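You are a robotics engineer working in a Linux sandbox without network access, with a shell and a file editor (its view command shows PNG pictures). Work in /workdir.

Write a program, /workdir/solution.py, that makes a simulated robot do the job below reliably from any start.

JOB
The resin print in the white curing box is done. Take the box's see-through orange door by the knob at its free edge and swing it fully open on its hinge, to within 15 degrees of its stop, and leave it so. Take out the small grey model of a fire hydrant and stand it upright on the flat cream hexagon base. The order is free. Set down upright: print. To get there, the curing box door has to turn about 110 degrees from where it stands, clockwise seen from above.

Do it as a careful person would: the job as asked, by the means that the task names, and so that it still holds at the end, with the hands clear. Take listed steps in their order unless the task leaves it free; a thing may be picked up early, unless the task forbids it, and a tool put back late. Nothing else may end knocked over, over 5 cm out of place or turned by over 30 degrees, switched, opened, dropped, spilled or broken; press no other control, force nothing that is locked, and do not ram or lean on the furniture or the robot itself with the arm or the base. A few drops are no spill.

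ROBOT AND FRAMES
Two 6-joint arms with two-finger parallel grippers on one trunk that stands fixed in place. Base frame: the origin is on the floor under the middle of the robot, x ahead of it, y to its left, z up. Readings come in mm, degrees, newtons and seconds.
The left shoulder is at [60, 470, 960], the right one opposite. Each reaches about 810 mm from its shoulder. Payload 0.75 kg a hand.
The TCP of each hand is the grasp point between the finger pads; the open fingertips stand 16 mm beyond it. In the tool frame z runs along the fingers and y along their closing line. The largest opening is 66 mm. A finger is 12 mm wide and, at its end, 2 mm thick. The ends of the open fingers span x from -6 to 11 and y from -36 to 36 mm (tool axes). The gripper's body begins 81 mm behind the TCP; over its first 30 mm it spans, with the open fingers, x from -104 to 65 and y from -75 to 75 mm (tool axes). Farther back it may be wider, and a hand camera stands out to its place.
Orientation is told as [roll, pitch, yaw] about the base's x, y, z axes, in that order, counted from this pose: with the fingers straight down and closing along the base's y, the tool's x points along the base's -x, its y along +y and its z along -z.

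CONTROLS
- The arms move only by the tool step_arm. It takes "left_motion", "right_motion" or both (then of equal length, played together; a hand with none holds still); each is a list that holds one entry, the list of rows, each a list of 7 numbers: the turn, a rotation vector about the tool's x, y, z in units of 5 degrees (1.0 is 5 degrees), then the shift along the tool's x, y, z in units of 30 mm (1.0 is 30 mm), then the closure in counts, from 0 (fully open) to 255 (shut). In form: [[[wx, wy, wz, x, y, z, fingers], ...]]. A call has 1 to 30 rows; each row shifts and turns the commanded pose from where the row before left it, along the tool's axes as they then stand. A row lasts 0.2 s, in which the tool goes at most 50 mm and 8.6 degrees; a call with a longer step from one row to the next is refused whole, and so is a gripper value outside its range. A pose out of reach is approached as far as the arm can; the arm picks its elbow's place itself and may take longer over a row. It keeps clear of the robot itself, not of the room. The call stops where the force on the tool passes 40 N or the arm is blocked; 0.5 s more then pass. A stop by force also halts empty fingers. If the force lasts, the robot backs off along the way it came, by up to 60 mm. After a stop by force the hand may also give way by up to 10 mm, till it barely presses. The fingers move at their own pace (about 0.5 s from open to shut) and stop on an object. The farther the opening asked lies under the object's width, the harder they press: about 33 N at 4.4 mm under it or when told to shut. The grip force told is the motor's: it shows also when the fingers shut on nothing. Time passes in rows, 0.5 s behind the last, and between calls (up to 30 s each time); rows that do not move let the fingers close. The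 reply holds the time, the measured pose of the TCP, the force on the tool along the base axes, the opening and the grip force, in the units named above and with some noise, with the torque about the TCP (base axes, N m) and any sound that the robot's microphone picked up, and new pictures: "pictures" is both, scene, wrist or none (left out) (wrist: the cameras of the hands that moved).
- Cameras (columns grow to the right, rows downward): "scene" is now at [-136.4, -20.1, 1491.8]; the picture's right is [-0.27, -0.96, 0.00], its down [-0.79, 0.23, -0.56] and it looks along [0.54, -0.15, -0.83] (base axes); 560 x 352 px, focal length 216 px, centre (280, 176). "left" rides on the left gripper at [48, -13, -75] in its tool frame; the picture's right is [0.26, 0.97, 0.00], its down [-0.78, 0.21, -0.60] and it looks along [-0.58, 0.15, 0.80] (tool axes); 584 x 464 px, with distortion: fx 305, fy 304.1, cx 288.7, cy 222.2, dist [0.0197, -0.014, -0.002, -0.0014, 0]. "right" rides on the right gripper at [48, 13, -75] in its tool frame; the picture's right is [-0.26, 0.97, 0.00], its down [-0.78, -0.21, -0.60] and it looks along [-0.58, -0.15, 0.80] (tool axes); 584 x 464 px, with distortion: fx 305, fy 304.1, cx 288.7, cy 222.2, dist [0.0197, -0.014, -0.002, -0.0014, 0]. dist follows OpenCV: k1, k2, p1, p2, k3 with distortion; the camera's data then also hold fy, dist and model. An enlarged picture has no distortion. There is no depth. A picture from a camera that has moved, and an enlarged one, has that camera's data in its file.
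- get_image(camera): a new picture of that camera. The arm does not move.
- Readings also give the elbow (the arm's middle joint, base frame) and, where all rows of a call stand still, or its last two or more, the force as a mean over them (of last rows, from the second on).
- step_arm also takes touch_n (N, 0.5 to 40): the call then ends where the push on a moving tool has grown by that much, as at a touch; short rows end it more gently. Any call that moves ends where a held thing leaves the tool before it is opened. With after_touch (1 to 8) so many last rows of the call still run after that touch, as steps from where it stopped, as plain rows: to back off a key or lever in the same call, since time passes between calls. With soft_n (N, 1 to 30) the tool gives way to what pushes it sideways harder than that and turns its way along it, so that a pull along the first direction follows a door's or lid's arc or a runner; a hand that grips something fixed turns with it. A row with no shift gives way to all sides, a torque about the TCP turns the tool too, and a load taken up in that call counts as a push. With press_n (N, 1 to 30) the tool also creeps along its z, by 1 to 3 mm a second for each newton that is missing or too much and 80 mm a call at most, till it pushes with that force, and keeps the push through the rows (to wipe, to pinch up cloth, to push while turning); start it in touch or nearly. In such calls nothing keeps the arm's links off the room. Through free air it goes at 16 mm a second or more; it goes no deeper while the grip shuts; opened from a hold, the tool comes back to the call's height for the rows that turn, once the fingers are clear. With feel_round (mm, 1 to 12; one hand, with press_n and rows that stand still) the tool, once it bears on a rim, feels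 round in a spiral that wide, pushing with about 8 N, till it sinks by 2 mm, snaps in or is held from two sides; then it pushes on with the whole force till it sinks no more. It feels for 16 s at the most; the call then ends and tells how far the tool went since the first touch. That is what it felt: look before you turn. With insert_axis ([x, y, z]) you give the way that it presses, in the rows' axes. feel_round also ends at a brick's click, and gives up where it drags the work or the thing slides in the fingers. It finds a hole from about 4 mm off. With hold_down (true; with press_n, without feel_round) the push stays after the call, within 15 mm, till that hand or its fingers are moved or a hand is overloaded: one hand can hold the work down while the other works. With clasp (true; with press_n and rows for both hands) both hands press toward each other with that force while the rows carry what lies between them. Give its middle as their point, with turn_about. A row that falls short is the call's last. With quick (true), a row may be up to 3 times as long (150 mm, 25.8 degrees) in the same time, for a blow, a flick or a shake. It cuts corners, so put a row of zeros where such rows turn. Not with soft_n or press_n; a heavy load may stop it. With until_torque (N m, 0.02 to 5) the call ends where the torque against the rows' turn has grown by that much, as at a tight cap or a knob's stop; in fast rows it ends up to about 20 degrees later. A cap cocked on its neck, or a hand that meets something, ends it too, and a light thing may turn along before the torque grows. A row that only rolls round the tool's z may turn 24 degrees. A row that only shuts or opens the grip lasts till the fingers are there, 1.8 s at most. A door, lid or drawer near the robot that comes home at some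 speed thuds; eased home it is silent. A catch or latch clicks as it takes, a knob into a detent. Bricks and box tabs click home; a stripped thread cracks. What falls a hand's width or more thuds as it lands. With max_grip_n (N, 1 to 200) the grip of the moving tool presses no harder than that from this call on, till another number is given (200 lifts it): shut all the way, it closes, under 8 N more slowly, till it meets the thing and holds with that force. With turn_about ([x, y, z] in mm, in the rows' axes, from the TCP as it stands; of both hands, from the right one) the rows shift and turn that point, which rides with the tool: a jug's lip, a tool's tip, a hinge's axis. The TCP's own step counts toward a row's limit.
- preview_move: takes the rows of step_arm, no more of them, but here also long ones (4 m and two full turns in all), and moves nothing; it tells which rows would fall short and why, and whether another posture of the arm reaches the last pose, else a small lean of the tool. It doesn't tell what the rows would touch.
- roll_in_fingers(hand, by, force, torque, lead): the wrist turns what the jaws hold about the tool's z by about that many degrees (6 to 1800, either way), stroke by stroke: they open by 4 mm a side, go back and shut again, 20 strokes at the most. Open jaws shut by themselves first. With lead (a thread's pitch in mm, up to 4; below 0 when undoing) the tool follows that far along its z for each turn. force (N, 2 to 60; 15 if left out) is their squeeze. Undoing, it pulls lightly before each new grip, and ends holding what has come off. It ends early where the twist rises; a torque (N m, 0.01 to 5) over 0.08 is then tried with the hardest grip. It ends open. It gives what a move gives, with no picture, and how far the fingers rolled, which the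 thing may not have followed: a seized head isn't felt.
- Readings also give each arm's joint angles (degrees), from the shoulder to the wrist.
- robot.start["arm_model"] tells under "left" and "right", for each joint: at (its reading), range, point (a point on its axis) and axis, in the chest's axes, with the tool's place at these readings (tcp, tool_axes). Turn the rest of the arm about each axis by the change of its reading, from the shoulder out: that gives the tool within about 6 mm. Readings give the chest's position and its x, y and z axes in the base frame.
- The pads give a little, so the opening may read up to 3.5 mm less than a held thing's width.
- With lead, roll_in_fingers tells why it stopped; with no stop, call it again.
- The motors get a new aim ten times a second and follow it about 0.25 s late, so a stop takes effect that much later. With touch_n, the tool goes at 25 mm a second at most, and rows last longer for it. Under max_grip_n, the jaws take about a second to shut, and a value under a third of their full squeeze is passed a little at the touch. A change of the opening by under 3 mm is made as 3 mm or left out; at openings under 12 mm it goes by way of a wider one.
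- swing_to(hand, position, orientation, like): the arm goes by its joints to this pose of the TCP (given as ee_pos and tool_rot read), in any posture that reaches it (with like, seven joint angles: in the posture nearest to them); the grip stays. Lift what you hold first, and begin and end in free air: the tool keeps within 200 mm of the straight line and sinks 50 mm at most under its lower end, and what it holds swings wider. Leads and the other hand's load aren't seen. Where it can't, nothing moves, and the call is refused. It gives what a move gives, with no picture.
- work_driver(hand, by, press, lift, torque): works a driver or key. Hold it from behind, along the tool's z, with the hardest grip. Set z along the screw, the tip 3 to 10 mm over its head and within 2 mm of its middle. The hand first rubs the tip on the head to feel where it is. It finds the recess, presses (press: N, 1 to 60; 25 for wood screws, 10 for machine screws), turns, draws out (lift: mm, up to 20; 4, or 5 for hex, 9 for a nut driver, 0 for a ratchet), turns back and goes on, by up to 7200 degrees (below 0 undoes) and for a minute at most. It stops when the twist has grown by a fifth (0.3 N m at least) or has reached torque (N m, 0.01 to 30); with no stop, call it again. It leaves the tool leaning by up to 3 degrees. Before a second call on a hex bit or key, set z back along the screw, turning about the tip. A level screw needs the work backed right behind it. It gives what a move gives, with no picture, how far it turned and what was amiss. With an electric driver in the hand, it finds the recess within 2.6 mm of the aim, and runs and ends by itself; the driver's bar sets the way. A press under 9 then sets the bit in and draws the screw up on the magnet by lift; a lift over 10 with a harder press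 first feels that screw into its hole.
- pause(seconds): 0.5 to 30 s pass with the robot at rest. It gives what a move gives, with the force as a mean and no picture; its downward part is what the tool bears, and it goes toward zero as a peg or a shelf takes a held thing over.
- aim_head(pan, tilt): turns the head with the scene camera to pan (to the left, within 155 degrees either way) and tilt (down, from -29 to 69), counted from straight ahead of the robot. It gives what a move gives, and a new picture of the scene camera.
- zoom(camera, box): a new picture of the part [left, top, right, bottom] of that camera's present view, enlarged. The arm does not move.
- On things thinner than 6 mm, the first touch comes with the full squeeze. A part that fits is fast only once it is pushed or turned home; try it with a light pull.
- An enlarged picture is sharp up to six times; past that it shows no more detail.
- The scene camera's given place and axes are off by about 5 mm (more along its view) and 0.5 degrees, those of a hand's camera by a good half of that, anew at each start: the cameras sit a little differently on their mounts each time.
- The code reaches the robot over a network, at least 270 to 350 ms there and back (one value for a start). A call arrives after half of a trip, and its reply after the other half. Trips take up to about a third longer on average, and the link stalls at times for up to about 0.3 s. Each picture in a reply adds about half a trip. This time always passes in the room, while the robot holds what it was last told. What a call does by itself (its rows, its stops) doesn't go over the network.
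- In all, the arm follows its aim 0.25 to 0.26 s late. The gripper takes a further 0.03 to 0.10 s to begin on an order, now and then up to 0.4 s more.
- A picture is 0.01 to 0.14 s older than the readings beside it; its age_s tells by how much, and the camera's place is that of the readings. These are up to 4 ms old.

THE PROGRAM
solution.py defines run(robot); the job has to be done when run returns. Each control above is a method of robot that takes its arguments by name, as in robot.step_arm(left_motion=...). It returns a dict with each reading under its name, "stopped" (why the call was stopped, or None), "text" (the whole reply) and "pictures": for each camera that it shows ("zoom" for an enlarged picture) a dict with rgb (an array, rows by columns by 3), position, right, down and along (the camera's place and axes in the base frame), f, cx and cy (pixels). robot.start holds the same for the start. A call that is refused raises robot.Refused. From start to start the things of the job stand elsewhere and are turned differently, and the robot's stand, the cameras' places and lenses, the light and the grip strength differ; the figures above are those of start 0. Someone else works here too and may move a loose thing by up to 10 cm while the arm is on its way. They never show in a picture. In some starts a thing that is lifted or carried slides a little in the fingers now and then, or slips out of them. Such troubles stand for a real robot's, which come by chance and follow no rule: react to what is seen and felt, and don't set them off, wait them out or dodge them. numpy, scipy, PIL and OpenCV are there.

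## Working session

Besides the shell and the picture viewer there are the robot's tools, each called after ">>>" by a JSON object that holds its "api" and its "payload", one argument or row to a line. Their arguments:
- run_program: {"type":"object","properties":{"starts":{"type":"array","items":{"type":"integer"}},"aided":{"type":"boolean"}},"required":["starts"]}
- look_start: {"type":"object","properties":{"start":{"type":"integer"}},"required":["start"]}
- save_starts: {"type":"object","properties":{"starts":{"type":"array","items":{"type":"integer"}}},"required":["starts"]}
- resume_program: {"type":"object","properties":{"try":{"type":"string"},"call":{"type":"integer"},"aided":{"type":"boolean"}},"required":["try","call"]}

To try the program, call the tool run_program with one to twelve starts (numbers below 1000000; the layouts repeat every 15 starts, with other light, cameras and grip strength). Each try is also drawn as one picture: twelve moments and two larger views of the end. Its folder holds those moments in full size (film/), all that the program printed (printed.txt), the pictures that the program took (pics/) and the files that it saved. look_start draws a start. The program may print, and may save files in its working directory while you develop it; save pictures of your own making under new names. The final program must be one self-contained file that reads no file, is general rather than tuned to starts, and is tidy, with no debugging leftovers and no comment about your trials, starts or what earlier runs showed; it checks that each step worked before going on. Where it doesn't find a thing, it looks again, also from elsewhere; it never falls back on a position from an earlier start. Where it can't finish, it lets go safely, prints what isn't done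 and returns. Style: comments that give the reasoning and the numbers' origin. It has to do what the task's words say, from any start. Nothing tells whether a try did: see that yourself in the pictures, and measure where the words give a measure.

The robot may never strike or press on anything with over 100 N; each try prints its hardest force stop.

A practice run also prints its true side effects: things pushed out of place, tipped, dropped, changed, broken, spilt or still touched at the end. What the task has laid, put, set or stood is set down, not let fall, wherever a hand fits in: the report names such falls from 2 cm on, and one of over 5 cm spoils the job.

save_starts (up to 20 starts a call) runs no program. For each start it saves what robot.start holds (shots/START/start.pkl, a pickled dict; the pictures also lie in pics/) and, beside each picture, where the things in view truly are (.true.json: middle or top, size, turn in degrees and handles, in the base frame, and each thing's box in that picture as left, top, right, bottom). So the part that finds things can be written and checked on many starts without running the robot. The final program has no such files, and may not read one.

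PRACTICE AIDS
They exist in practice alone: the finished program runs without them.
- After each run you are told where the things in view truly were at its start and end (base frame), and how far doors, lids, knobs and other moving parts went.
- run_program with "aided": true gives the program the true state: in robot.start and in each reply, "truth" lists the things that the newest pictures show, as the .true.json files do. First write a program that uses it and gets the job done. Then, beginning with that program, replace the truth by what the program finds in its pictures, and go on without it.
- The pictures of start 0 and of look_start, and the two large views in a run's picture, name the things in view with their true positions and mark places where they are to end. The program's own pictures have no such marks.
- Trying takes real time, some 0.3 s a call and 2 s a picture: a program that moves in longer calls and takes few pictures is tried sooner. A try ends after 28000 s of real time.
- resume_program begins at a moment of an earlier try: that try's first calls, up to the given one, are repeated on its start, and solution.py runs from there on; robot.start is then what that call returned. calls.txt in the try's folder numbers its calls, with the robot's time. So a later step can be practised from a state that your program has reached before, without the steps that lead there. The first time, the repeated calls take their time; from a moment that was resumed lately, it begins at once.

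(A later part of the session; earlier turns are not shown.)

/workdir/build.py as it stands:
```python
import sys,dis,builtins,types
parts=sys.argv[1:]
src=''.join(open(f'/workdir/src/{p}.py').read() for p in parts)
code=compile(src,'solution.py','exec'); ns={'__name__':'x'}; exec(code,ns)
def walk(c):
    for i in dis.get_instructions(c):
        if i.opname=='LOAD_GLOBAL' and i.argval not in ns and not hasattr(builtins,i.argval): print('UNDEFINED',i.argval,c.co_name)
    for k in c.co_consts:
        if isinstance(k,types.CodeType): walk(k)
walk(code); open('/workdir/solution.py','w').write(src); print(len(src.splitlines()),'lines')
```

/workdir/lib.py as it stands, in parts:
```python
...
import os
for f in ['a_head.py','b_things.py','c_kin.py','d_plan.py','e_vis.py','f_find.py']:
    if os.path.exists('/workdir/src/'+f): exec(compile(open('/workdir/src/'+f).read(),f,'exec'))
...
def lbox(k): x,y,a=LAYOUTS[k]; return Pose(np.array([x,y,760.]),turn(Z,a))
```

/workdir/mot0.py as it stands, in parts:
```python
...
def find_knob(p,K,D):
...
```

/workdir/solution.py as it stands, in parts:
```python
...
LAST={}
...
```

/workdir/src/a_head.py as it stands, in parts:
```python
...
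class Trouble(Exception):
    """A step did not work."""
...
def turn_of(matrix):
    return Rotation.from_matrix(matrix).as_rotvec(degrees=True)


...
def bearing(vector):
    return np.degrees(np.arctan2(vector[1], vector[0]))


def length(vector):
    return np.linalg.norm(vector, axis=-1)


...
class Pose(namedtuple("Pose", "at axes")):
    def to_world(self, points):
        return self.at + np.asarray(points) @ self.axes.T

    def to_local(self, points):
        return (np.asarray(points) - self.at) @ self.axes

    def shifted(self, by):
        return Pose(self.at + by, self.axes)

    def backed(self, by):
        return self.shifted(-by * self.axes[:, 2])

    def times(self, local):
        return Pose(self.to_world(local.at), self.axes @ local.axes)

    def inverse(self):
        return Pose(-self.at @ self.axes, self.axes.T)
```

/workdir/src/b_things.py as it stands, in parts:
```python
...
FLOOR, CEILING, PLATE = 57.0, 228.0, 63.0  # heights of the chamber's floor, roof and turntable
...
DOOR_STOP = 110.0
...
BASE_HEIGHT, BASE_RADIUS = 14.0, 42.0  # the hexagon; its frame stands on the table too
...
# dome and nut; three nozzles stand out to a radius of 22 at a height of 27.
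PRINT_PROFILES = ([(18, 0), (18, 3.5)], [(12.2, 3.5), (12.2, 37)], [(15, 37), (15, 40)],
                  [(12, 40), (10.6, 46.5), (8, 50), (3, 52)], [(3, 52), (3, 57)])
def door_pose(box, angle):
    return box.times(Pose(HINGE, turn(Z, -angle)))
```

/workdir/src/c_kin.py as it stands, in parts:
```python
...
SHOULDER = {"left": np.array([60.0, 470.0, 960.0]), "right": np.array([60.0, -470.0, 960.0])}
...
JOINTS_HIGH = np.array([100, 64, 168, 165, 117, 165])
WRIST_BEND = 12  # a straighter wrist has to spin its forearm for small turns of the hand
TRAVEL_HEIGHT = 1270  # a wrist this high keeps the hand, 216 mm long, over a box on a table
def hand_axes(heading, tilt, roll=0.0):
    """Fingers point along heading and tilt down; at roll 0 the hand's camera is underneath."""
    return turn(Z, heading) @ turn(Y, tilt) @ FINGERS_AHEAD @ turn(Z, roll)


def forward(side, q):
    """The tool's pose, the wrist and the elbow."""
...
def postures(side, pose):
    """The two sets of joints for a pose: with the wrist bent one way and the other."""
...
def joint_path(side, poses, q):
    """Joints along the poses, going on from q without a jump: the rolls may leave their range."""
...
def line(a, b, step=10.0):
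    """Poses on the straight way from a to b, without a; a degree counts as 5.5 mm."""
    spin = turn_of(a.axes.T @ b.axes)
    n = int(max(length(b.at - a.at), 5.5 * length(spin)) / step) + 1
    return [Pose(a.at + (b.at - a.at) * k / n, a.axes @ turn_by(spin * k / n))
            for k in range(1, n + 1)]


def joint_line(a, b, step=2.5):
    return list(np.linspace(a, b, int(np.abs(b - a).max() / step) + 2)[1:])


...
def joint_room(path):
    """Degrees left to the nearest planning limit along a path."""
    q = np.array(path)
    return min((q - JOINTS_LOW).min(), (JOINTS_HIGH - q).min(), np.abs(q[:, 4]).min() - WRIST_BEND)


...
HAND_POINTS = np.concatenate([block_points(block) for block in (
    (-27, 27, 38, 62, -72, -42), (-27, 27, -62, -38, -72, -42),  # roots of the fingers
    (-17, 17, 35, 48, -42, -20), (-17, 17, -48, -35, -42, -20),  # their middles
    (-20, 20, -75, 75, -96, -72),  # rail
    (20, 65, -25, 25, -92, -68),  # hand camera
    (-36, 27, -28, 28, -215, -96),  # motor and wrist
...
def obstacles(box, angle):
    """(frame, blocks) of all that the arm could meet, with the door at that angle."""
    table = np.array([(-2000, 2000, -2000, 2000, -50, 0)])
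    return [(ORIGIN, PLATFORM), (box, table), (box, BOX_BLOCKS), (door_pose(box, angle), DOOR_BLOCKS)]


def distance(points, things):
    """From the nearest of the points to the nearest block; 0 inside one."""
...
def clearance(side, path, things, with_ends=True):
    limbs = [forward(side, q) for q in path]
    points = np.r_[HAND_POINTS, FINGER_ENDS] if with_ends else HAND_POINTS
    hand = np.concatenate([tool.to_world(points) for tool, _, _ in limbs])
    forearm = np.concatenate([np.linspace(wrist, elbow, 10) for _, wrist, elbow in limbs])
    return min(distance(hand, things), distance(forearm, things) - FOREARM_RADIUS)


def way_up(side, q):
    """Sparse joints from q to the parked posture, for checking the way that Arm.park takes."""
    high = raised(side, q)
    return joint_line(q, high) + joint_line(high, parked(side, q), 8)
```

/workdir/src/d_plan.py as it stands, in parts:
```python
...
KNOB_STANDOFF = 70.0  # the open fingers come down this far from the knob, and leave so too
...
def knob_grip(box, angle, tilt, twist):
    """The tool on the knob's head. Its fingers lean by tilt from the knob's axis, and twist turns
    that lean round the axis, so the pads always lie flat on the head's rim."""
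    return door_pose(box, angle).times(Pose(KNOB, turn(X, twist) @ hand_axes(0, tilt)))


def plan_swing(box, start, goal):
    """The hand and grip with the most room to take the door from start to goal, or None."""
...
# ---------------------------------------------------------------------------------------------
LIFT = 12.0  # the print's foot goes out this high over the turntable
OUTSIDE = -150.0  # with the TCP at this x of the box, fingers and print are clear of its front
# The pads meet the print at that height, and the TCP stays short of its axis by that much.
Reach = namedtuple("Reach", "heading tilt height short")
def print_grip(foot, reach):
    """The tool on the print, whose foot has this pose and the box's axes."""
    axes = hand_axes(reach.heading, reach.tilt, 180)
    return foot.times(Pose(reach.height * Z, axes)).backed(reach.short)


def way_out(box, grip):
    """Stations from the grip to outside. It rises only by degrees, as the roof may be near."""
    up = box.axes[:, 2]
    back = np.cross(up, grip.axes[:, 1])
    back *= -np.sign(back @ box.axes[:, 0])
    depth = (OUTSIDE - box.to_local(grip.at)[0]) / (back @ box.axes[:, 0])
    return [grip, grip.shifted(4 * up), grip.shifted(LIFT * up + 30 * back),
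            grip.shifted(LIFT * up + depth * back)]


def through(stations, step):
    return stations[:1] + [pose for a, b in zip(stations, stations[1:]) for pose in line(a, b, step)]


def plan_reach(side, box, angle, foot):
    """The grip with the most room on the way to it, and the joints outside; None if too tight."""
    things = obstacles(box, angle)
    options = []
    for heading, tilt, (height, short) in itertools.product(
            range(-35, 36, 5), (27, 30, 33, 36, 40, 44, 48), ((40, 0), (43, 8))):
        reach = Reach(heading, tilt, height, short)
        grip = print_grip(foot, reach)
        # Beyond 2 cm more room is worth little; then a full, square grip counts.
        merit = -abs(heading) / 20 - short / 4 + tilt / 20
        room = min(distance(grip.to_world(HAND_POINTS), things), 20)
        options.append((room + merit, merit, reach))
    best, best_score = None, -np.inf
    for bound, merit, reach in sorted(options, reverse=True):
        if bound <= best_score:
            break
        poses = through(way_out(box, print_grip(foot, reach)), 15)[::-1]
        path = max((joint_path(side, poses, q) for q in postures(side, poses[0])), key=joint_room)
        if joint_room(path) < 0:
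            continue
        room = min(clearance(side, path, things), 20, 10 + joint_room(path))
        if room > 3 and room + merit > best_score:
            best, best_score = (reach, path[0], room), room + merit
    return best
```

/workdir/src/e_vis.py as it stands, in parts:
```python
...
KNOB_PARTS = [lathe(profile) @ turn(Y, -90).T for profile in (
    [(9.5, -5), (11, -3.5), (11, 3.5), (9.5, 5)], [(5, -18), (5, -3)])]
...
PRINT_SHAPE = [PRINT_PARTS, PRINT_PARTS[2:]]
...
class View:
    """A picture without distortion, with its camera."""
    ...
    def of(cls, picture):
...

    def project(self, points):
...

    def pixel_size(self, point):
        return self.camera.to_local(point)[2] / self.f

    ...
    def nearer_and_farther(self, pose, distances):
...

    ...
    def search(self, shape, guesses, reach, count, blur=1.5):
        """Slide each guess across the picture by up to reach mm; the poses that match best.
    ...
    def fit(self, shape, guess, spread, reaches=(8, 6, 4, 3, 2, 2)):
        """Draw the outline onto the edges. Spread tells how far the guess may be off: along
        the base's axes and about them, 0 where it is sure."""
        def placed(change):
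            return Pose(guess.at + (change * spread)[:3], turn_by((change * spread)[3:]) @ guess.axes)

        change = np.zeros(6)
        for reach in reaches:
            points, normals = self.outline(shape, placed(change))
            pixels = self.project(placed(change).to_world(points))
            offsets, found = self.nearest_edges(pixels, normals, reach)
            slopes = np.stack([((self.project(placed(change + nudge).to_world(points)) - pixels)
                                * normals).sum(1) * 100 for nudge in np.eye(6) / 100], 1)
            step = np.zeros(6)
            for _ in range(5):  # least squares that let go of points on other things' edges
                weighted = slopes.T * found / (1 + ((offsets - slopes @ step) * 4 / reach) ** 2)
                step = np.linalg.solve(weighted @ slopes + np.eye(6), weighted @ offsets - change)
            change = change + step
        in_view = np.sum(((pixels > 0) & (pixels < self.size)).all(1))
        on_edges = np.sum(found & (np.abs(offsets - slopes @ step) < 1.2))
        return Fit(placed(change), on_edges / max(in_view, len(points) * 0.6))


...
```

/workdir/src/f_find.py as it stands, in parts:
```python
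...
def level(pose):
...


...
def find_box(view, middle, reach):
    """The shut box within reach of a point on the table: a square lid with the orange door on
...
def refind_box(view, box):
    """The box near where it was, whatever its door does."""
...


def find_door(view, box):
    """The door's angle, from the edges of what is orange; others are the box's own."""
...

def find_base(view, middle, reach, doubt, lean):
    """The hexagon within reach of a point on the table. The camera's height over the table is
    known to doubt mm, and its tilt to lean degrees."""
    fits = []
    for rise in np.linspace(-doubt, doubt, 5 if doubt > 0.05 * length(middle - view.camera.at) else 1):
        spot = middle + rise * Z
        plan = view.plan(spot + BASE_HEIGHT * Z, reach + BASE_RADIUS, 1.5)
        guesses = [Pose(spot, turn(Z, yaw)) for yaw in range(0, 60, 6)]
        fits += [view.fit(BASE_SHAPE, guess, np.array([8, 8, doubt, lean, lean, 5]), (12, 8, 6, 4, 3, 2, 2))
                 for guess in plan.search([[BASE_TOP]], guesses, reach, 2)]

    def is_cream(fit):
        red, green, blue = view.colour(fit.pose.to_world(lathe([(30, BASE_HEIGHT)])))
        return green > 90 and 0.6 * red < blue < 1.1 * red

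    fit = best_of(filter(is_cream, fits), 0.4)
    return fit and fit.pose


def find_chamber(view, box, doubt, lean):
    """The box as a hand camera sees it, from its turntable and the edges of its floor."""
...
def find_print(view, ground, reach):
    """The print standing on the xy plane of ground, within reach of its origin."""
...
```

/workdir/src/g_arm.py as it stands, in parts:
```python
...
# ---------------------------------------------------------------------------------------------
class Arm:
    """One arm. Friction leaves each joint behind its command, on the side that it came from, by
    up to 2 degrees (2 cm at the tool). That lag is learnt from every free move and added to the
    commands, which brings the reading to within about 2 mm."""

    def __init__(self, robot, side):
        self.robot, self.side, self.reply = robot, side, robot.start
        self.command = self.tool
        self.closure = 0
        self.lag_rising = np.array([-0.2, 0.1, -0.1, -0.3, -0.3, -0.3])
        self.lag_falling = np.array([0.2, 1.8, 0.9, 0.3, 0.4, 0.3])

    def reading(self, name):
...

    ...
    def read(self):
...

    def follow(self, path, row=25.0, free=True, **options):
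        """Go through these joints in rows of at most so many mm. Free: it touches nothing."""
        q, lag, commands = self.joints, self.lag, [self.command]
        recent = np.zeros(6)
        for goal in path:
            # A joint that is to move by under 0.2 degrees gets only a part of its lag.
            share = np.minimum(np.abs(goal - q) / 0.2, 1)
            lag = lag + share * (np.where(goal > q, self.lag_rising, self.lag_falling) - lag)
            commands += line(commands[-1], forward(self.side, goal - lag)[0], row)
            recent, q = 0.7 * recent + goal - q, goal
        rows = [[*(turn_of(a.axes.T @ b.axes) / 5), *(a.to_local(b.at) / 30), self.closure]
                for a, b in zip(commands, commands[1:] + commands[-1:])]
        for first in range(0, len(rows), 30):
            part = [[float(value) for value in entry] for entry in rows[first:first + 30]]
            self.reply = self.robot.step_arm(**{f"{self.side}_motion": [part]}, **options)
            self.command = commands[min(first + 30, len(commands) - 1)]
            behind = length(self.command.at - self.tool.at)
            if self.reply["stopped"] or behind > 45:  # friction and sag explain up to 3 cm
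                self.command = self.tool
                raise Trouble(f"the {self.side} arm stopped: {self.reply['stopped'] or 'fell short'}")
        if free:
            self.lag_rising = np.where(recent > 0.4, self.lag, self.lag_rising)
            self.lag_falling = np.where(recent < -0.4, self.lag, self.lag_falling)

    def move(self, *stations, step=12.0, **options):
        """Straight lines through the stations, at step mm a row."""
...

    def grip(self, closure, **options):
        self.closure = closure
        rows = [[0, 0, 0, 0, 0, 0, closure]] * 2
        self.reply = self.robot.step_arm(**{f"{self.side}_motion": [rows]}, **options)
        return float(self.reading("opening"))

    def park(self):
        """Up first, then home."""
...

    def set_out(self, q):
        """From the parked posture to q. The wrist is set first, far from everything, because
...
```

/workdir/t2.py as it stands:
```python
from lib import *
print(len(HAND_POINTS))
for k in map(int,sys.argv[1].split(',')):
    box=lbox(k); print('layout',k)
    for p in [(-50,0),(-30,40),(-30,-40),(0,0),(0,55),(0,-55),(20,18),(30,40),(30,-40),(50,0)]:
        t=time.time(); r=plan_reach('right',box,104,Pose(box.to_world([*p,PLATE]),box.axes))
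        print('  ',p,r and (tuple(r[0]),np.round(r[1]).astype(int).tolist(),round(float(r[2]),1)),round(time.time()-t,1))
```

```bash
cd /workdir/src; python - <<'E'
s=open('d_plan.py').read()
a=s.index("def way_out"); b=s.index("def through")
s=s[:a]+'''def way_out(box, grip):
    """Stations from the grip to outside: a little up, as the roof may be near; back till the
    fingers would be clear of the standing print; then out, with the hand's wide rail midway
    between the left wall and the catch."""
    inward, left, up = box.axes.T
    near = grip.shifted(LIFT * up - 30 * np.cross(up, grip.axes[:, 1]))
    middle = near.shifted(-25 * inward + (4 - box.to_local(near.backed(84).at)[1]) * left)
    outside = middle.shifted(min(OUTSIDE - box.to_local(middle.at)[0], -10) * inward)
    return [grip, grip.shifted(4 * up), near, middle, outside]


'''+s[b:]
s=s.replace("range(-35, 36, 5), (27, 30, 33, 36, 40, 44, 48), ((40, 0), (43, 8))","range(-40, 41, 5), range(24, 49, 3), ((40, 0), (44, 10))").replace("room > 3 and","room > 0 and")
open('d_plan.py','w').write(s)
s=open('c_kin.py').read()
s=s.replace("WRIST_BEND = 12 ","WRIST_BEND = 6 ")
open('c_kin.py','w').write(s)
E
cd ..; python -c "
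from lib import *
print(hand_axes(0,30,180))"
python t2.py 0,6 > tmp/a.txt & python t2.py 7,2 > tmp/b.txt; wait; cat tmp/a.txt tmp/b.txt
```

```text
[[ 0.5  0.   0.9]
 [ 0.  -1.   0. ]
 [ 0.9  0.  -0.5]]
1230
layout 0
   (-50, 0) ((-5, 24, 44, 10), [51, 28, 114, -159, 28, -14], 15.9) 0.3
   (-30, 40) ((30, 36, 40, 0), [43, 29, 103, 93, 26, 66], 6.3) 0.6
   (-30, -40) ((-30, 33, 40, 0), [56, 30, 103, -94, 33, -60], 2.9) 0.5
   (0, 0) ((-5, 33, 40, 0), [50, 27, 110, -146, 16, -27], 8.1) 0.3
   (0, 55) ((35, 27, 44, 10), [41, 31, 105, 107, 36, 49], 1.6) 2.7
   (0, -55) ((-30, 24, 44, 10), [56, 31, 106, -111, 40, -44], 0.8) 3.4
   (20, 18) ((10, 30, 40, 0), [47, 27, 111, 158, 20, 17], 7.7) 0.3
   (30, 40) ((20, 27, 44, 10), [44, 28, 111, 135, 27, 32], 1.0) 1.4
   (30, -40) ((-20, 27, 44, 10), [54, 28, 109, -122, 31, -40], 1.0) 1.4
   (50, 0) None 1.5
layout 6
   (-50, 0) ((0, 24, 40, 0), [65, 33, 105, -91, 56, -47], 17.0) 0.2
   (-30, 40) ((30, 36, 40, 0), [56, 25, 110, -106, 22, -57], 6.3) 0.4
   (-30, -40) ((-30, 33, 40, 0), [63, 38, 88, -61, 73, -57], 2.9) 0.4
   (0, 0) ((-5, 33, 40, 0), [63, 31, 101, -76, 53, -59], 8.1) 0.3
   (0, 55) ((35, 27, 44, 10), [56, 26, 113, -137, 28, -30], 1.6) 2.7
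   (0, -55) ((-30, 24, 44, 10), [65, 40, 89, -68, 79, -52], 0.8) 4.2
   (20, 18) ((10, 30, 40, 0), [62, 29, 108, -94, 43, -52], 7.7) 0.3
   (30, 40) ((20, 27, 44, 10), [60, 27, 111, -110, 38, -44], 1.0) 2.5
   (30, -40) ((-20, 27, 44, 10), [65, 36, 95, -72, 69, -54], 1.0) 3.2
   (50, 0) None 3.9
1230
layout 7
   (-50, 0) ((5, 30, 40, 0), [41, 34, 99, 147, 14, 28], 11.1) 0.4
   (-30, 40) ((25, 30, 40, 0), [37, 36, 93, 99, 29, 61], 5.5) 0.5
   (-30, -40) ((-30, 33, 40, 0), [48, 37, 91, -89, 27, -72], 2.9) 0.4
   (0, 0) ((5, 30, 44, 10), [41, 33, 98, 144, 13, 31], 1.7) 0.6
   (0, 55) None 1.4
   (0, -55) None 1.3
   (20, 18) None 1.1
   (30, 40) None 1.2
   (30, -40) None 1.2
   (50, 0) None 1.2
layout 2
   (-50, 0) ((0, 24, 40, 0), [69, 46, 78, -80, 60, -63], 17.0) 0.2
   (-30, 40) ((30, 36, 40, 0), [63, 38, 86, -76, 27, -85], 6.3) 0.5
   (-30, -40) None 4.1
   (0, 0) ((0, 36, 40, 0), [67, 44, 75, -64, 56, -77], 6.3) 0.3
   (0, 55) ((35, 27, 44, 10), [63, 38, 90, -108, 26, -57], 1.6) 1.2
   (0, -55) None 4.4
   (20, 18) ((10, 30, 40, 0), [67, 42, 82, -78, 48, -70], 7.7) 0.3
   (30, 40) ((20, 27, 44, 10), [66, 40, 87, -90, 40, -65], 1.0) 1.1
   (30, -40) None 3.8
   (50, 0) None 2.4
```

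```bash
cd /workdir/src; python - <<'E'
s=open('d_plan.py').read()
a=s.index("def plan_reach")
s=s[:a]+'''def plan_peek(box, angle):
    """Joints for a look at the whole turntable from under the roof's edge, 10 cm outside."""
    poses = [box.times(Pose(np.array([-205.0, -10, 225]), hand_axes(heading, 28, 180)))
             for heading in (0, 8, -8, 16, -16)]
    return max((q for pose in poses for q in postures(TAKER, pose)), key=lambda q: min(
        joint_room([q]), clearance(TAKER, [q] + way_up(TAKER, q), obstacles(box, angle)) - 25, 15))


def plan_reach(box, angle, foot):
    """The grip with the most room on the way to it, and the joints outside; None if too tight."""
    things = obstacles(box, angle)
    options = []
    for heading, tilt, (height, short) in itertools.product(
            range(-40, 41, 5), range(24, 43, 3), ((38, 0), (44, 10))):
        reach = Reach(heading, tilt, height, short)
        # Room beyond 12 mm is worth little; then a full, square grip counts, and a tilt at which
        # the print can be set down level.
        merit = -abs(heading) / 20 - short / 4 - max(SETTING_TILT - tilt, 0) / 3
        room = min(distance(print_grip(foot, reach).to_world(HAND_POINTS), things), 12)
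        if room > 0:
            options.append((room + merit, merit, reach))
    best, best_score = None, -np.inf
    for bound, merit, reach in sorted(options, reverse=True):
        if bound <= best_score:
            break
        poses = through(way_out(box, print_grip(foot, reach)), 15)[::-1]
        path = max((joint_path(TAKER, poses, q) for q in postures(TAKER, poses[0])), key=joint_room)
        if joint_room(path) > 0:
            room = min(clearance(TAKER, path, things), 12, 7 + joint_room(path))
            if room > 0 and room + merit > best_score:
                best, best_score = (reach, path[0]), room + merit
    return best


def setting_pose(base, held, heading):
    """The tool when the print, which has the pose held in it, stands in the middle of the base."""
    tool = held.inverse()
    tilt = np.degrees(np.arcsin(-tool.axes[2, 2]))
    lean = max(SETTING_TILT - tilt, 0)
    axes = base.axes @ turn(Z, heading) @ turn(Y, lean) @ turn(Z, -bearing(tool.axes[:, 2]))
    rim = PRINT_RADIUS * np.sin(np.radians(lean))  # a leaning print lands on its foot's rim
    return Pose(base.to_world((BASE_HEIGHT + rim) * Z), axes).times(tool)


def hover_pose(base, held, heading):
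    """Short of the base, so that the print does not hide it from the hand's camera."""
    return setting_pose(base, held, heading).shifted(CARRY * Z - 65 * turn(Z, heading) @ X)


def plan_carry(box, angle, base, held, q):
    """(heading, joints along the way) from q to the hover pose, or None. The print sinks to
    carrying height first and stays there, so that a slip would not make it fall far."""
    things, start = obstacles(box, angle), forward(TAKER, q)[0]
    sink = (base.at[2] + BASE_HEIGHT + CARRY - start.to_world(held.at)[2]) * Z
    best, best_score = None, 0.0
    for heading, wide in itertools.product(range(-40, 101, 10), (0, 50)):
        hover, end = hover_pose(base, held, heading), setting_pose(base, held, heading)
        away = -wide * box.axes[:, 0]
        low = Pose(start.at + sink + away, turn(Z, bearing(start.axes[:, 2]) - heading) @ hover.axes)
        way = joint_path(TAKER, through([start, low, hover.shifted(away), hover], 20)[1:], q)
        rest = joint_path(TAKER, through([hover, end.shifted(CARRY * Z), end, end.backed(60)], 40), way[-1])
        score = min(joint_room(way + rest), 15) - wide / 25 - abs(heading - bearing(start.axes[:, 2])) / 50
        if score > best_score:  # the height over the table is given; the room elsewhere is not
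            upright = things[:1] + things[2:]
            room = min(clearance(TAKER, way[2::2] + rest + way_up(TAKER, rest[-1])[::3], upright) - 15,
                       min(distance(forward(TAKER, j)[0].to_world(held.at)[None], upright) for j in way) - 35)
            if min(score, room) > best_score:
                best, best_score = (heading, way), min(score, room)
    return best
'''
s=s.replace('''LIFT = 12.0  # the print's foot goes out this high over the turntable
''','''TAKER = "right"  # the door swings to the left, so the way in is from the right
LIFT = 9.0  # the print's foot goes out this high over the turntable
CARRY = 24.0  # and travels this high over the base's top
SETTING_TILT = 36.0  # at this tilt the mount under the hand stays 2 cm over the table
''')
open('d_plan.py','w').write(s)
s=open('b_things.py').read()
s=s.replace("PRINT_PROFILES =","PRINT_RADIUS = 18.0\nPRINT_PROFILES =").replace("([(18, 0), (18, 3.5)],","([(18, 0), (18, 3.5)],")
open('b_things.py','w').write(s)

s=open('g_arm.py').read()
s=s.replace('''class Arm:
    """One arm. Friction leaves each joint behind its command, on the side that it came from, by
    up to 2 degrees (2 cm at the tool). That lag is learnt from every free move and added to the
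    commands, which brings the reading to within about 2 mm."""
''','''def usual_lag(q):
    """Reading less command of each joint after rising (row 0) and after falling (row 1). The
    shoulder's friction and sag grow with the arm's reach; all were measured in free moves."""
    reach = length((forward("right", q)[1] - SHOULDER["right"])[:2])
    return np.array([[-0.2, 0.0015 * reach - 0.9, -0.15, -0.25, -0.1, -0.25],
                     [0.2, 0.0065 * reach - 0.8, 0.8, 0.25, 0.4, 0.25]])


class Arm:
    """One arm. Friction leaves each joint behind its command, on the side that it came from, by
    up to 3 degrees (3 cm at the tool). That lag is added to the commands and learnt further from
    every free move, which brings the reading to within about 3 mm."""
''')
s=s.replace('''        self.lag_rising = np.array([-0.2, 0.1, -0.1, -0.3, -0.3, -0.3])
        self.lag_falling = np.array([0.2, 1.8, 0.9, 0.3, 0.4, 0.3])
''','''        self.extra_lag = np.zeros((2, 6))
''')
s=s.replace('''            lag = lag + share * (np.where(goal > q, self.lag_rising, self.lag_falling) - lag)
''','''            expected = usual_lag(goal) + self.extra_lag
            lag = lag + share * (np.where(goal > q, *expected) - lag)
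''')
s=s.replace('''            self.lag_rising = np.where(recent > 0.4, self.lag, self.lag_rising)
            self.lag_falling = np.where(recent < -0.4, self.lag, self.lag_falling)
''','''            self.extra_lag += 0.5 * (self.lag - expected) * [recent > 0.4, recent < -0.4]
''')
s=s.replace('''    def grip(self''','''    def settle(self, pose, within=3.0):
        """A move that is made once more if it ends too far off."""
        self.move(pose, step=8.0)
        if length(self.tool.at - pose.at) > within:
            self.move(pose, step=8.0)

    def grip(self''')
s+='''
    def go(self, q, things):
        """To q the short way if that is free, else by way of the parked posture."""
        path = joint_line(self.joints, q)
        if joint_room(path) > -3 and clearance(self.side, path[::2], things) > 20:
            self.follow(path, row=30)
        else:
            self.park()
            self.set_out(q)
'''
open('g_arm.py','w').write(s)
E
cat >> f_find.py <<'E'


def find_held(view, guess, closing):
    """The print between the fingers, where it may have slid or swung about their closing line."""
    middle = guess.to_world(38 * Z)
    guesses = [Pose(middle + swing @ (guess.at - middle), swing @ guess.axes)
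               for swing in (turn(closing, angle) for angle in range(-30, 31, 10))]
    guesses = [pose for guess in guesses for pose in view.nearer_and_farther(guess, (-5, 0, 5, 10))]
    fit = best_of([view.fit(PRINT_SHAPE, pose, np.array([4, 4, 4, 4, 4, 4]), (12, 8, 6, 4, 3, 2, 2))
                   for pose in view.search(PRINT_SHAPE, guesses, 18, 4, 2.5)], 0.35)
    return fit and fit.pose
E
cat > h_job.py <<'E'


# ---------------------------------------------------------------------------------------------
# The job.
# ---------------------------------------------------------------------------------------------
TABLE = 760.0  # a work table's usual height; the box's size in the picture then tells the true one
DOOR_AIM = DOOR_STOP - 4  # short of the stop, against which the hand would drag the loose box
DOOR_ENOUGH = DOOR_STOP - 11  # the job allows 15 degrees, and the measure is good to about 3


class Job:
    def __init__(self, robot):
        self.robot = robot
        self.arms = {side: Arm(robot, side) for side in SHOULDER}
        self.lenses = {name: View.of(picture) for name, picture in robot.start["pictures"].items()}
        self.mounts = {side: arm.tool.inverse().times(self.lenses[side].camera)
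                       for side, arm in self.arms.items()}
        self.box = self.base = None  # as the head sees them
        self.angle = None  # of the door
        self.held = None  # the print's pose in the tool's frame
        self.standing = False

    def look(self, camera, point, half_height):
        """An enlarged picture round a point. It is sharper and better exposed than a plain one."""
        lens = self.lenses[camera]
        if camera in self.arms:
            lens.camera = self.arms[camera].tool.times(self.mounts[camera])
        half = lens.size * min(half_height / max(lens.pixel_size(point), 1e-3) / lens.size[1], 0.5)
        middle = np.clip(lens.project(point), half, lens.size - half)
        window = np.round(np.r_[middle - half, middle + half]).astype(int).tolist()
        return View.of(self.robot.zoom(camera=camera, box=window)["pictures"]["zoom"])

    def sweep(self):
        """Wide views of the table, each with its middle: straight ahead first, then to the sides."""
        for pan in (0, -30, 30, -60, 60):
            self.lenses["scene"] = View.of(self.robot.aim_head(pan=pan, tilt=44)["pictures"]["scene"])
            middle = turn(Z, pan) @ [570, -80, self.box.at[2] if self.box else TABLE]
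            yield self.look("scene", middle + 70 * Z, 330), middle

    def survey(self):
        for view, middle in self.sweep():
            self.box = find_box(view, middle, 300)
            if self.box:
                return self.measure_door()
        raise Trouble("the curing box is not to be seen")

    def measure_door(self):
        for half_height in (230, 300):
            view = self.look("scene", self.box.to_world([-100, 20, 130]), half_height)
            box = refind_box(view, self.box)
            self.angle = box and find_door(view, box)
            if self.angle is not None:
                self.box = box
                return
        raise Trouble("the door is not to be seen")

    # --- The door ---

    def open_door(self):
        """No one grip suits the whole arc, so the knob is taken anew about halfway."""
        for _ in range(6):
            if self.angle >= DOOR_ENOUGH:
                return
            goals = (52, 40, 30) if self.angle < 20 else (DOOR_AIM, DOOR_AIM - 4, self.angle + 25)
            swing = next(filter(None, (plan_swing(self.box, self.angle, min(goal, DOOR_AIM))
                                       for goal in goals)), None)
            if swing is None:
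                raise Trouble("no hand reaches the knob")
            arm = self.arms[swing.side]
            arm.set_out(swing.joints)
            try:
                self.take_knob(arm, swing)
                self.swing_door(arm, swing)
            except Trouble as trouble:
                print(f"Door: {trouble}; taking the knob anew.")
            arm.grip(0)
            arm.move(arm.tool.backed(KNOB_STANDOFF))
            arm.park()
            self.measure_door()
        if self.angle < DOOR_ENOUGH:
            raise Trouble("the door does not open")

    def take_knob(self, arm, swing):
        grip = knob_grip(self.box, self.angle, swing.tilt, swing.twist)
        knob = Pose(grip.at, door_pose(self.box, self.angle).axes)
        for back in (25, 0, 0, 0):
            knob = (find_knob(self.look(arm.side, knob.at, 55), knob, 40)
                    or find_knob(self.look(arm.side, knob.at, 90), knob, 70))
            if knob is None:
                raise Trouble("the hand does not see the knob")
            if length(knob.at - arm.tool.at) < 4:
                break
            arm.move(Pose(knob.at, grip.axes).backed(back))
        if not 14 < arm.grip(255) < 25:  # the head is 22 mm wide, and the pads give by 3.5
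            raise Trouble("the fingers missed the knob")

    def swing_door(self, arm, swing):
        """Along the arc in short parts. Each starts from where the door has drawn the soft arm,
        so no strain builds up that could shift the box."""
        def grip(angle):
            return knob_grip(self.box, angle, swing.tilt, swing.twist)

        stops = np.linspace(self.angle, swing.goal, int((swing.goal - self.angle) / 19) + 2)
        for start, end in zip(stops, stops[1:]):
            off = arm.tool.at - grip(start).at
            arc = [grip(angle).shifted(off) for angle in np.linspace(start, end, 7)[1:]]
            arm.follow(joint_path(arm.side, arc, arm.joints), free=False)
            if arm.reading("opening") < 8:
                raise Trouble("the knob slipped out")

    # --- The print ---

    def find_base(self):
        for view, middle in self.sweep():
            rough = find_base(view, middle, 380, 5, 0)
            if rough:
                self.base = find_base(self.look("scene", rough.at, 90), rough.at, 30, 5, 0) or rough
                return
        raise Trouble("the hexagon base is not to be seen")

    def take_print(self):
        """Ends with the print in the fingers, outside the box; gives the box as the hand sees it."""
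        arm, box = self.arms[TAKER], self.box
        for _ in range(5):
            arm.go(plan_peek(box, self.angle), obstacles(box, self.angle))
            view = self.look(TAKER, box.to_world([-10, 0, PLATE + 15]), 110)
            seen = find_chamber(view, box, 25, 5)
            foot = seen and find_print(view, Pose(seen.to_world(PLATE * Z), seen.axes), 65)
            if foot is None:
                raise Trouble("the print is not to be seen in the box")
            box = seen
            plan = plan_reach(box, self.angle, foot)
            if plan is None:
                raise Trouble("the hand does not fit in where the print stands")
            reach, outside = plan
            arm.go(outside, obstacles(box, self.angle))
            box, done = self.reach_in(arm, box, foot, reach)
            if done:
                return box
        raise Trouble("the print could not be taken")

    def reach_in(self, arm, box, foot, reach):
        """In by short steps with a look after each, grip, and out the same way."""
        spot = box.to_local(foot.at)

        def way():
            return way_out(box, print_grip(Pose(box.to_world(spot), box.axes), reach))

        poses = [box.inverse().times(pose) for pose in through(way()[:0:-1], 45)]
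        poses[-1] = box.inverse().times(way()[0])
        planned, passed = spot, []
        try:
            for pose in poses[:1] + poses[1:] + poses[-1:]:
                if passed:
                    arm.settle(box.times(pose.shifted(spot - planned)))
                passed.append(pose)
                expected = Pose(box.to_world(spot), box.axes)
                view = self.look(TAKER, expected.to_world([-15, 0, 10]), 80)
                box = find_chamber(view, box, 8, 2) or box
                foot = find_print(view, Pose(box.to_world(spot), box.axes), 0)
                if foot:
                    spot = box.to_local(foot.at)
                elif view.shows(expected.to_world(45 * Z)):
                    raise Trouble("the print is no longer where it was")
                if length(spot - planned) > 8:
                    raise Trouble("the print has been moved")
            if not 20 < arm.grip(255) < 46:  # 24 mm across the barrel, 44 across the nozzles
                raise Trouble("the fingers missed the print")
        except Trouble as trouble:
            print(f"Print: {trouble}; backing out.")
            arm.grip(0)
            arm.move(*[box.times(pose) for pose in passed[::-1]], step=8.0)
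            return box, False
        self.held = arm.tool.inverse().times(Pose(box.to_world(spot), box.axes))
        self.check_hold()
        stations = way_out(box, arm.tool)
        arm.settle(stations[1], 2.0)
        arm.move(*stations[2:], step=8.0)
        self.check_hold()
        return box, True

    def check_hold(self):
        arm = self.arms[TAKER]
        if arm.reading("opening") < 15:
            raise Trouble("the print has slipped out")
        guess = arm.tool.times(self.held)
        seen = find_held(self.look(TAKER, guess.to_world(35 * Z), 42), guess, arm.tool.axes[:, 1])
        if seen:
            self.held = arm.tool.inverse().times(seen)

    def set_down(self, box):
        arm = self.arms[TAKER]
        base = Pose(box.to_world(self.box.to_local(self.base.at)), np.eye(3))
        for _ in range(4):
            plan = plan_carry(box, self.angle, base, self.held, arm.joints)
            if plan is None:
                raise Trouble("the hand does not reach the base")
            heading, way = plan
            arm.follow(way, row=20)
            self.check_hold()
            seen = find_base(self.look(TAKER, base.at, 130), base.at, 130, 20, 3)
            if seen is None:
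                raise Trouble("the hand does not see the base")
            moved, base = length(seen.at - base.at), squared(seen)
            if moved < 35:
                break
        for height in (12, 5):
            arm.settle(setting_pose(base, self.held, heading).shifted(height * Z))
            self.check_hold()
            seen = find_base(self.look(TAKER, base.to_world(BASE_HEIGHT * Z), 70), base.at, 15, 5, 2)
            base = squared(seen) if seen else base
        arm.move(setting_pose(base, self.held, heading).shifted(-3 * Z), step=3.0, free=False)
        self.look(TAKER, base.to_world(BASE_HEIGHT * Z), 70)
        arm.grip(0)
        self.held = None
        arm.move(arm.tool.backed(60), step=8.0)
        view = self.look(TAKER, base.to_world(30 * Z), 70)
        base = find_base(view, base.at, 25, 10, 2) or base
        foot = find_print(view, Pose(base.to_world(BASE_HEIGHT * Z), base.axes), 20)
        self.standing = bool(foot) and length(base.to_local(foot.at)[:2]) < 20
        arm.park()


def squared(base):
    """The same plane with x ahead: which corner of the hexagon points where is of no matter."""
    return Pose(base.at, base.axes @ turn(Z, -bearing(base.axes[:, 0])))


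def run(robot):
    job = Job(robot)
    for arm in job.arms.values():
        arm.park()
    job.survey()
    job.open_door()
    job.find_base()
    job.set_down(job.take_print())
    job.measure_door()
    print(job.angle, job.standing)
E
python - <<'E'
s=open('f_find.py').read()
s=s.replace('''def find_base(''','''def find_knob(view, knob, reach):
    fit = best_of([view.fit([KNOB_PARTS], guess, np.array([15, 15, 15, 3, 3, 3]))
                   for guess in view.search([KNOB_PARTS], [knob], reach, 3, 2)], 0.5)
    return fit and Pose(fit.pose.at, knob.axes)


def find_base(''')
open('f_find.py','w').write(s)
s=open('e_vis.py').read()
s=s.replace('''    def pixel_size(''','''    def shows(self, points):
        pixels = self.project(points)
        return ((pixels > 0) & (pixels < self.size)).all(-1)

    def pixel_size(''')
s=s.replace("np.sum(((pixels > 0) & (pixels < self.size)).all(1))","np.sum(self.shows(placed(change).to_world(points)))")
open('e_vis.py','w').write(s)
E
cat > dev.py <<'E'

# ======================= development only =======================
import pickle, traceback, sys, time
np.set_printoptions(precision=1, suppress=True, linewidth=200)
LOG=[]; TRUTH={}; LAST={}; Q=[]; NC=[0]
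def P(*a): print(*a,file=OUT,flush=True)
OUT=open('dev.txt','w')
class Rec:
    def __init__(s,robot):
        s._r=robot; s.start=robot.start; s.Refused=robot.Refused; s._note(robot.start)
    def _note(s,r):
        for o in r.get('truth',[]) or []: TRUTH[o['name']]=o
    def __getattr__(s,name):
        f=getattr(s._r,name)
        def g(**kw):
            r=f(**kw); s._note(r); NC[0]+=1
            if name=='zoom':
                LOG.append(dict(tag=sys._getframe(2).f_code.co_name,n=NC[0],cam=kw['camera'],pic=dict(r['pictures']['zoom']),truth=dict(TRUTH),now=r.get('truth'),arms=dict(LAST),calls=[]))
            elif 'time_s' in r: LAST.update({k:v for k,v in r.items() if k not in('pictures','truth','text')})
            if r.get('stopped'): P('   STOPPED',name,r['stopped'])
            for l in r['text'].splitlines():
                if name in('step_arm','swing_to','pause') and not l.startswith(('left','right','time_s','chest','head','stop')): P('   TEXT',l[:200])
            return r
        return g
_follow=Arm.follow
def follow(self,path,**kw):
    try: _follow(self,path,**kw)
    finally:
        g=forward(self.side,path[-1])[0]
        P(f"  {self.side[0]} #{NC[0]} t={self.reply['time_s']}",self.tool.at,'err',self.tool.at-g.at,turn_of(self.tool.axes@g.axes.T),'F',np.round(self.reading('wrist_force')).astype(int),'q',np.round(self.joints).astype(int),'op',self.reading('opening'))
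Arm.follow=follow
_best_of=best_of
def best_of(fits,least):
    fits=list(fits); Q[:]=sorted([round(float(f.quality),2) for f in fits])[::-1][:3]; return _best_of(fits,least)
def plain(x): return ('pose',x.at,x.axes) if isinstance(x,Pose) else x
def traced(name):
    f=globals()[name]
    def g(view,*a):
        r=f(view,*a); LOG[-1]['calls'].append((name,[plain(x) for x in a],plain(r),list(Q)))
        g0=a[0]
        if not isinstance(r,Pose): d=r
        elif isinstance(g0,Pose): d=f"{r.at} moved {r.at-g0.at} {turn_of(r.axes@g0.axes.T)}"
        else: d=f"{r.at} moved {r.at-g0} up {np.degrees(r.axes[:2,2])}"
        P(f'[{len(LOG)-1}]',name,Q,d); return r
    globals()[name]=g
for n in [n for n in list(globals()) if n.startswith(('find_','refind_'))]: traced(n)
def shown(name):
    f=globals()[name]
    def g(*a):
        t=time.process_time(); r=f(*a); P(name,str(r[0] if name=='plan_carry' and r else r)[:150],round(time.process_time()-t,1)); return r
    globals()[name]=g
for n in [n for n in list(globals()) if n.startswith('plan_')]: shown(n)
_run=run
_print=print
def print(*a): P('PRINT',*a); _print(*a)
def run(robot):
    try: _run(Rec(robot))
    finally: pickle.dump(LOG,open('log.pkl','wb'))
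E
cd ..; cat > b.sh <<'E'
cd /workdir; python build.py a_head b_things c_kin d_plan e_vis f_find g_arm h_job "$@"
E
sh b.sh dev; cat > t3.py <<'E'
from lib import *
H={0:(0,618,-214),1:(1,725,-289),2:(2,512,-172),3:(1,660,-188),4:(4,669,-267),6:(6,506,-349),7:(7,702,-229),8:(0,514,-161),10:(10,624,-184),11:(11,602,-325),12:(1,646,-168),14:(0,693,-337)}
for n,(k,x,y) in H.items():
    box=lbox(k); t=time.time(); qp=plan_peek(box,104); foot=Pose(box.to_world([-50,0,PLATE]),box.axes)
    reach,q=plan_reach(box,104,foot); held=print_grip(foot,reach).inverse().times(foot)
    pth=joint_line(qp,q)
    r=plan_carry(box,104,Pose(np.array([x,y,760.]),np.eye(3)),held,q)
    print(n,np.round(qp).astype(int),tuple(reach),np.round(q).astype(int),round(joint_room(pth)),round(clearance('right',pth,obstacles(box,104))),r and (r[0],np.round(r[1][-1]).astype(int).tolist(),len(r[1]),round(joint_room(r[1]))),round(time.time()-t,1))
E
python t3.py
```

```text
1087 lines
0 [  56    7  118 -100   24  -66] (-5, 30, 38, 0) [  51   28  111 -154   21  -20] 11 42 (10, [33, 32, 108, -121, 21, -43], 14, 10) 0.7
1 [ 31   8 117  96  26  68] (5, 36, 38, 0) [ 41  27 108 140  12  34] 6 40 (30, [8, 41, 88, 96, 18, 71], 19, 8) 0.5
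2 [ 74  30  83 -68  67 -76] (0, 36, 38, 0) [ 67  44  75 -64  56 -76] 20 40 None 0.7
3 [ 31   8 117  96  26  68] (5, 36, 38, 0) [ 41  27 108 140  12  34] 6 40 (50, [13, 40, 90, 88, 29, 69], 14, 8) 0.5
4 [ 64   9 115 -92  30 -69] (-5, 36, 38, 0) [  57   28  106 -117   16  -52] 10 40 (0, [28, 36, 100, -105, 23, -56], 19, 11) 0.5
6 [ 70  13 109 -74  60 -67] (0, 36, 38, 0) [ 62  30 102 -76  47 -62] 31 40 (0, [29, 16, 142, -138, 36, -18], 20, 17) 0.6
7 [ 33  15 106  90  25  76] (5, 42, 38, 0) [ 41  34  91  41  10 133] 4 38 (50, [9, 46, 76, 61, 34, 94], 17, 1) 0.5
8 [  56    7  118 -100   24  -66] (-5, 30, 38, 0) [  51   28  111 -154   21  -20] 11 42 (20, [44, 24, 123, -134, 27, -28], 10, 10) 0.7
10 [ 61  17 104 -87  28 -77] (-5, 36, 38, 0) [ 56  35  93 -94  13 -76] 7 40 (10, [36, 34, 103, -112, 22, -51], 16, 7) 0.6
11 [ 66  24  92 -72  59 -75] (0, 36, 38, 0) [ 60  40  83 -69  49 -75] 24 40 (-10, [30, 28, 116, -107, 33, -44], 21, 23) 0.6
12 [ 31   8 117  96  26  68] (5, 36, 38, 0) [ 41  27 108 140  12  34] 6 40 (60, [13, 43, 85, 78, 37, 72], 14, 8) 0.5
14 [  56    7  118 -100   24  -66] (-5, 30, 38, 0) [  51   28  111 -154   21  -20] 11 42 (-10, [23, 38, 96, -96, 26, -63], 20, 10) 0.6
```

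>>> {"api": "run_program", "payload": {
  "starts": [6,0],
  "aided": true
}}

```text
start 6: the program crashed; ended at 4 s after 1 calls; force stops 0; side effects: none; picture: runs/011_start6/film.png
truly, at the start (base frame, mm): curing box door middle [465.0, -104.0, 906.0], turned to 0.0 degrees (shut 0.0, open 110.0); bare hexagon base middle [506.0, -349.0, 767.0], turned 138.0 degrees; curing box middle [570.0, -100.0, 877.0], turned 0.0 degrees
truly, at the end (base frame, mm): curing box door middle [465.0, -104.0, 906.0], turned to 0.0 degrees (shut 0.0, open 110.0); bare hexagon base middle [506.0, -349.0, 767.0], turned 138.0 degrees; curing box middle [570.0, -100.0, 877.0], turned 0.0 degrees
truly, parts that move: curing box door turns from 0 (shut) to 110 (open) degrees: 0 at the start, 0 to 0 on the way, 0 at the end
Traceback (most recent call last):
  File "solution.py", line 1086, in run
    try: _run(Rec(robot))
         ~~~~^^^^^^^^^^^^
  File "solution.py", line 1023, in run
    arm.park()
    ~~~~~~~~^^
  File "solution.py", line 767, in park
    self.follow(joint_line(q, high) + joint_line(high, parked(self.side, q), 4), row=44)
    ~~~~~~~~~~~^^^^^^^^^^^^^^^^^^^^^^^^^^^^^^^^^^^^^^^^^^^^^^^^^^^^^^^^^^^^^^^^^^^^^^^^^
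  File "solution.py", line 1059, in follow
    P(f"  {self.side[0]} #{NC[0]} t={self.reply['time_s']}",self.tool.at,'err',self.tool.at-g.at,turn_of(self.tool.axes@g.axes.T),'F',np.round(self.reading('wrist_force')).astype(int),'q',np.round(self.joints).astype(int),'op',self.reading('opening'))
    ~^^^^^^^^^^^^^^^^^^^^^^^^^^^^^^^^^^^^^^^^^^^^^^^^^^^^^^^^^^^^^^^^^^^^^^^^^^^^^^^^^^^^^^^^^^^^^^^^^^^^^^^^^^^^^^^^^^^^^^^^^^^^^^^^^^^^^^^^^^^^^^^^^^^^^^^^^^^^^^^^^^^^^^^^^^^^^^^^^^^^^^^^^^^^^^^^^^^^^^^^^^^^^^^^^^^^^^^^^^^^^^^^^^^^^^^^^^^^^^^^^^^^^^
  File "solution.py", line 1035, in P
    def P(*a): print(*a,file=OUT,flush=True)
               ~~~~~^^^^^^^^^^^^^^^^^^^^^^^^
TypeError: print() got an unexpected keyword argument 'file'

start 0: the program crashed; ended at 5 s after 1 calls; force stops 0; side effects: none; picture: runs/011_start0/film.png
truly, at the start (base frame, mm): curing box door middle [473.0, -27.0, 906.0], turned to 0.0 degrees (shut 0.0, open 110.0); bare hexagon base middle [618.0, -214.0, 767.0], turned -30.0 degrees; curing box middle [544.0, 49.0, 877.0], turned 45.0 degrees
truly, at the end (base frame, mm): curing box door middle [473.0, -27.0, 906.0], turned to 0.0 degrees (shut 0.0, open 110.0); bare hexagon base middle [618.0, -214.0, 767.0], turned -30.0 degrees; curing box middle [544.0, 49.0, 877.0], turned 45.0 degrees
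truly, parts that move: curing box door turns from 0 (shut) to 110 (open) degrees: 0 at the start, 0 to 0 on the way, 0 at the end
Traceback (most recent call last):
  File "solution.py", line 1086, in run
    try: _run(Rec(robot))
         ~~~~^^^^^^^^^^^^
  File "solution.py", line 1023, in run
    arm.park()
    ~~~~~~~~^^
  File "solution.py", line 767, in park
    self.follow(joint_line(q, high) + joint_line(high, parked(self.side, q), 4), row=44)
    ~~~~~~~~~~~^^^^^^^^^^^^^^^^^^^^^^^^^^^^^^^^^^^^^^^^^^^^^^^^^^^^^^^^^^^^^^^^^^^^^^^^^
  File "solution.py", line 1059, in follow
    P(f"  {self.side[0]} #{NC[0]} t={self.reply['time_s']}",self.tool.at,'err',self.tool.at-g.at,turn_of(self.tool.axes@g.axes.T),'F',np.round(self.reading('wrist_force')).astype(int),'q',np.round(self.joints).astype(int),'op',self.reading('opening'))
    ~^^^^^^^^^^^^^^^^^^^^^^^^^^^^^^^^^^^^^^^^^^^^^^^^^^^^^^^^^^^^^^^^^^^^^^^^^^^^^^^^^^^^^^^^^^^^^^^^^^^^^^^^^^^^^^^^^^^^^^^^^^^^^^^^^^^^^^^^^^^^^^^^^^^^^^^^^^^^^^^^^^^^^^^^^^^^^^^^^^^^^^^^^^^^^^^^^^^^^^^^^^^^^^^^^^^^^^^^^^^^^^^^^^^^^^^^^^^^^^^^^^^^^^
  File "solution.py", line 1035, in P
    def P(*a): print(*a,file=OUT,flush=True)
               ~~~~~^^^^^^^^^^^^^^^^^^^^^^^^
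TypeError: print() got an unexpected keyword argument 'file'
```

```bash
cd /workdir; rm -rf runs/011_*; sed -i "s/^def P(\*a): print(\*a,file=OUT,flush=True)/def P(*a): OUT.write(' '.join(map(str,a))+'\\\\n'); OUT.flush()/" src/dev.py; grep -n "^def P" src/dev.py; sh b.sh dev; wc -l src/*.py
```

```text
6:def P(*a): OUT.write(' '.join(map(str,a))+'\n'); OUT.flush()
1087 lines
   70 src/a_head.py
   31 src/b_things.py
  148 src/c_kin.py
  144 src/d_plan.py
   58 src/dev.py
  177 src/e_vis.py
  104 src/f_find.py
  117 src/g_arm.py
  238 src/h_job.py
   57 src/x1.py
   21 src/x2.py
   12 src/x3.py
 1177 total
```

>>> {"api": "run_program", "payload": {
  "starts": [6],
  "aided": true
}}

```text
start 6: the program ran to its end; ended at 224 s after 110 calls; force stops 0; side effects: none; picture: runs/012_start6/film.png
truly, at the start (base frame, mm): curing box door middle [465.0, -104.0, 906.0], turned to 0.0 degrees (shut 0.0, open 110.0); bare hexagon base middle [506.0, -349.0, 767.0], turned 138.0 degrees; curing box middle [570.0, -100.0, 877.0], turned 0.0 degrees
truly, at the end (base frame, mm): curing box door middle [365.0, 28.0, 906.0], turned to 107.5 degrees (shut 0.0, open 110.0); hydrant print middle [507.0, -348.0, 802.0], turned 7.0 degrees; bare hexagon base middle [506.0, -349.0, 767.0], turned 138.0 degrees
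truly, parts that move: curing box door turns from 0 (shut) to 110 (open) degrees: 0 at the start, 0 to 107.6 on the way, 107.5 at the end; start key slides from 0 (shut) to 2 (open) mm: -0 at the start, -0 to -0 on the way, -0 at the end; shaker switch turns from -9 (shut) to 9 (open) degrees: -9 at the start, -9 to -9 on the way, -9 at the end; shaker cup slides from 0 (shut) to 4 (open) mm: -0 at the start, -0 to -0 on the way, -0 at the end; turntable switch turns from -9 (shut) to 9 (open) degrees: -9 at the start, -9 to -9 on the way, -9 at the end; curing plate turns from 0 (shut) to 360 (open) degrees: -0.4 at the start, -0.7 to -0.3 on the way, -0.7 at the end; turntable platter turns from 0 (shut) to 360 (open) degrees: -0 at the start, -0 to -0 on the way, -0 at the end
Print: the print is no longer where it was; backing out.
105.93229263342292 True
```

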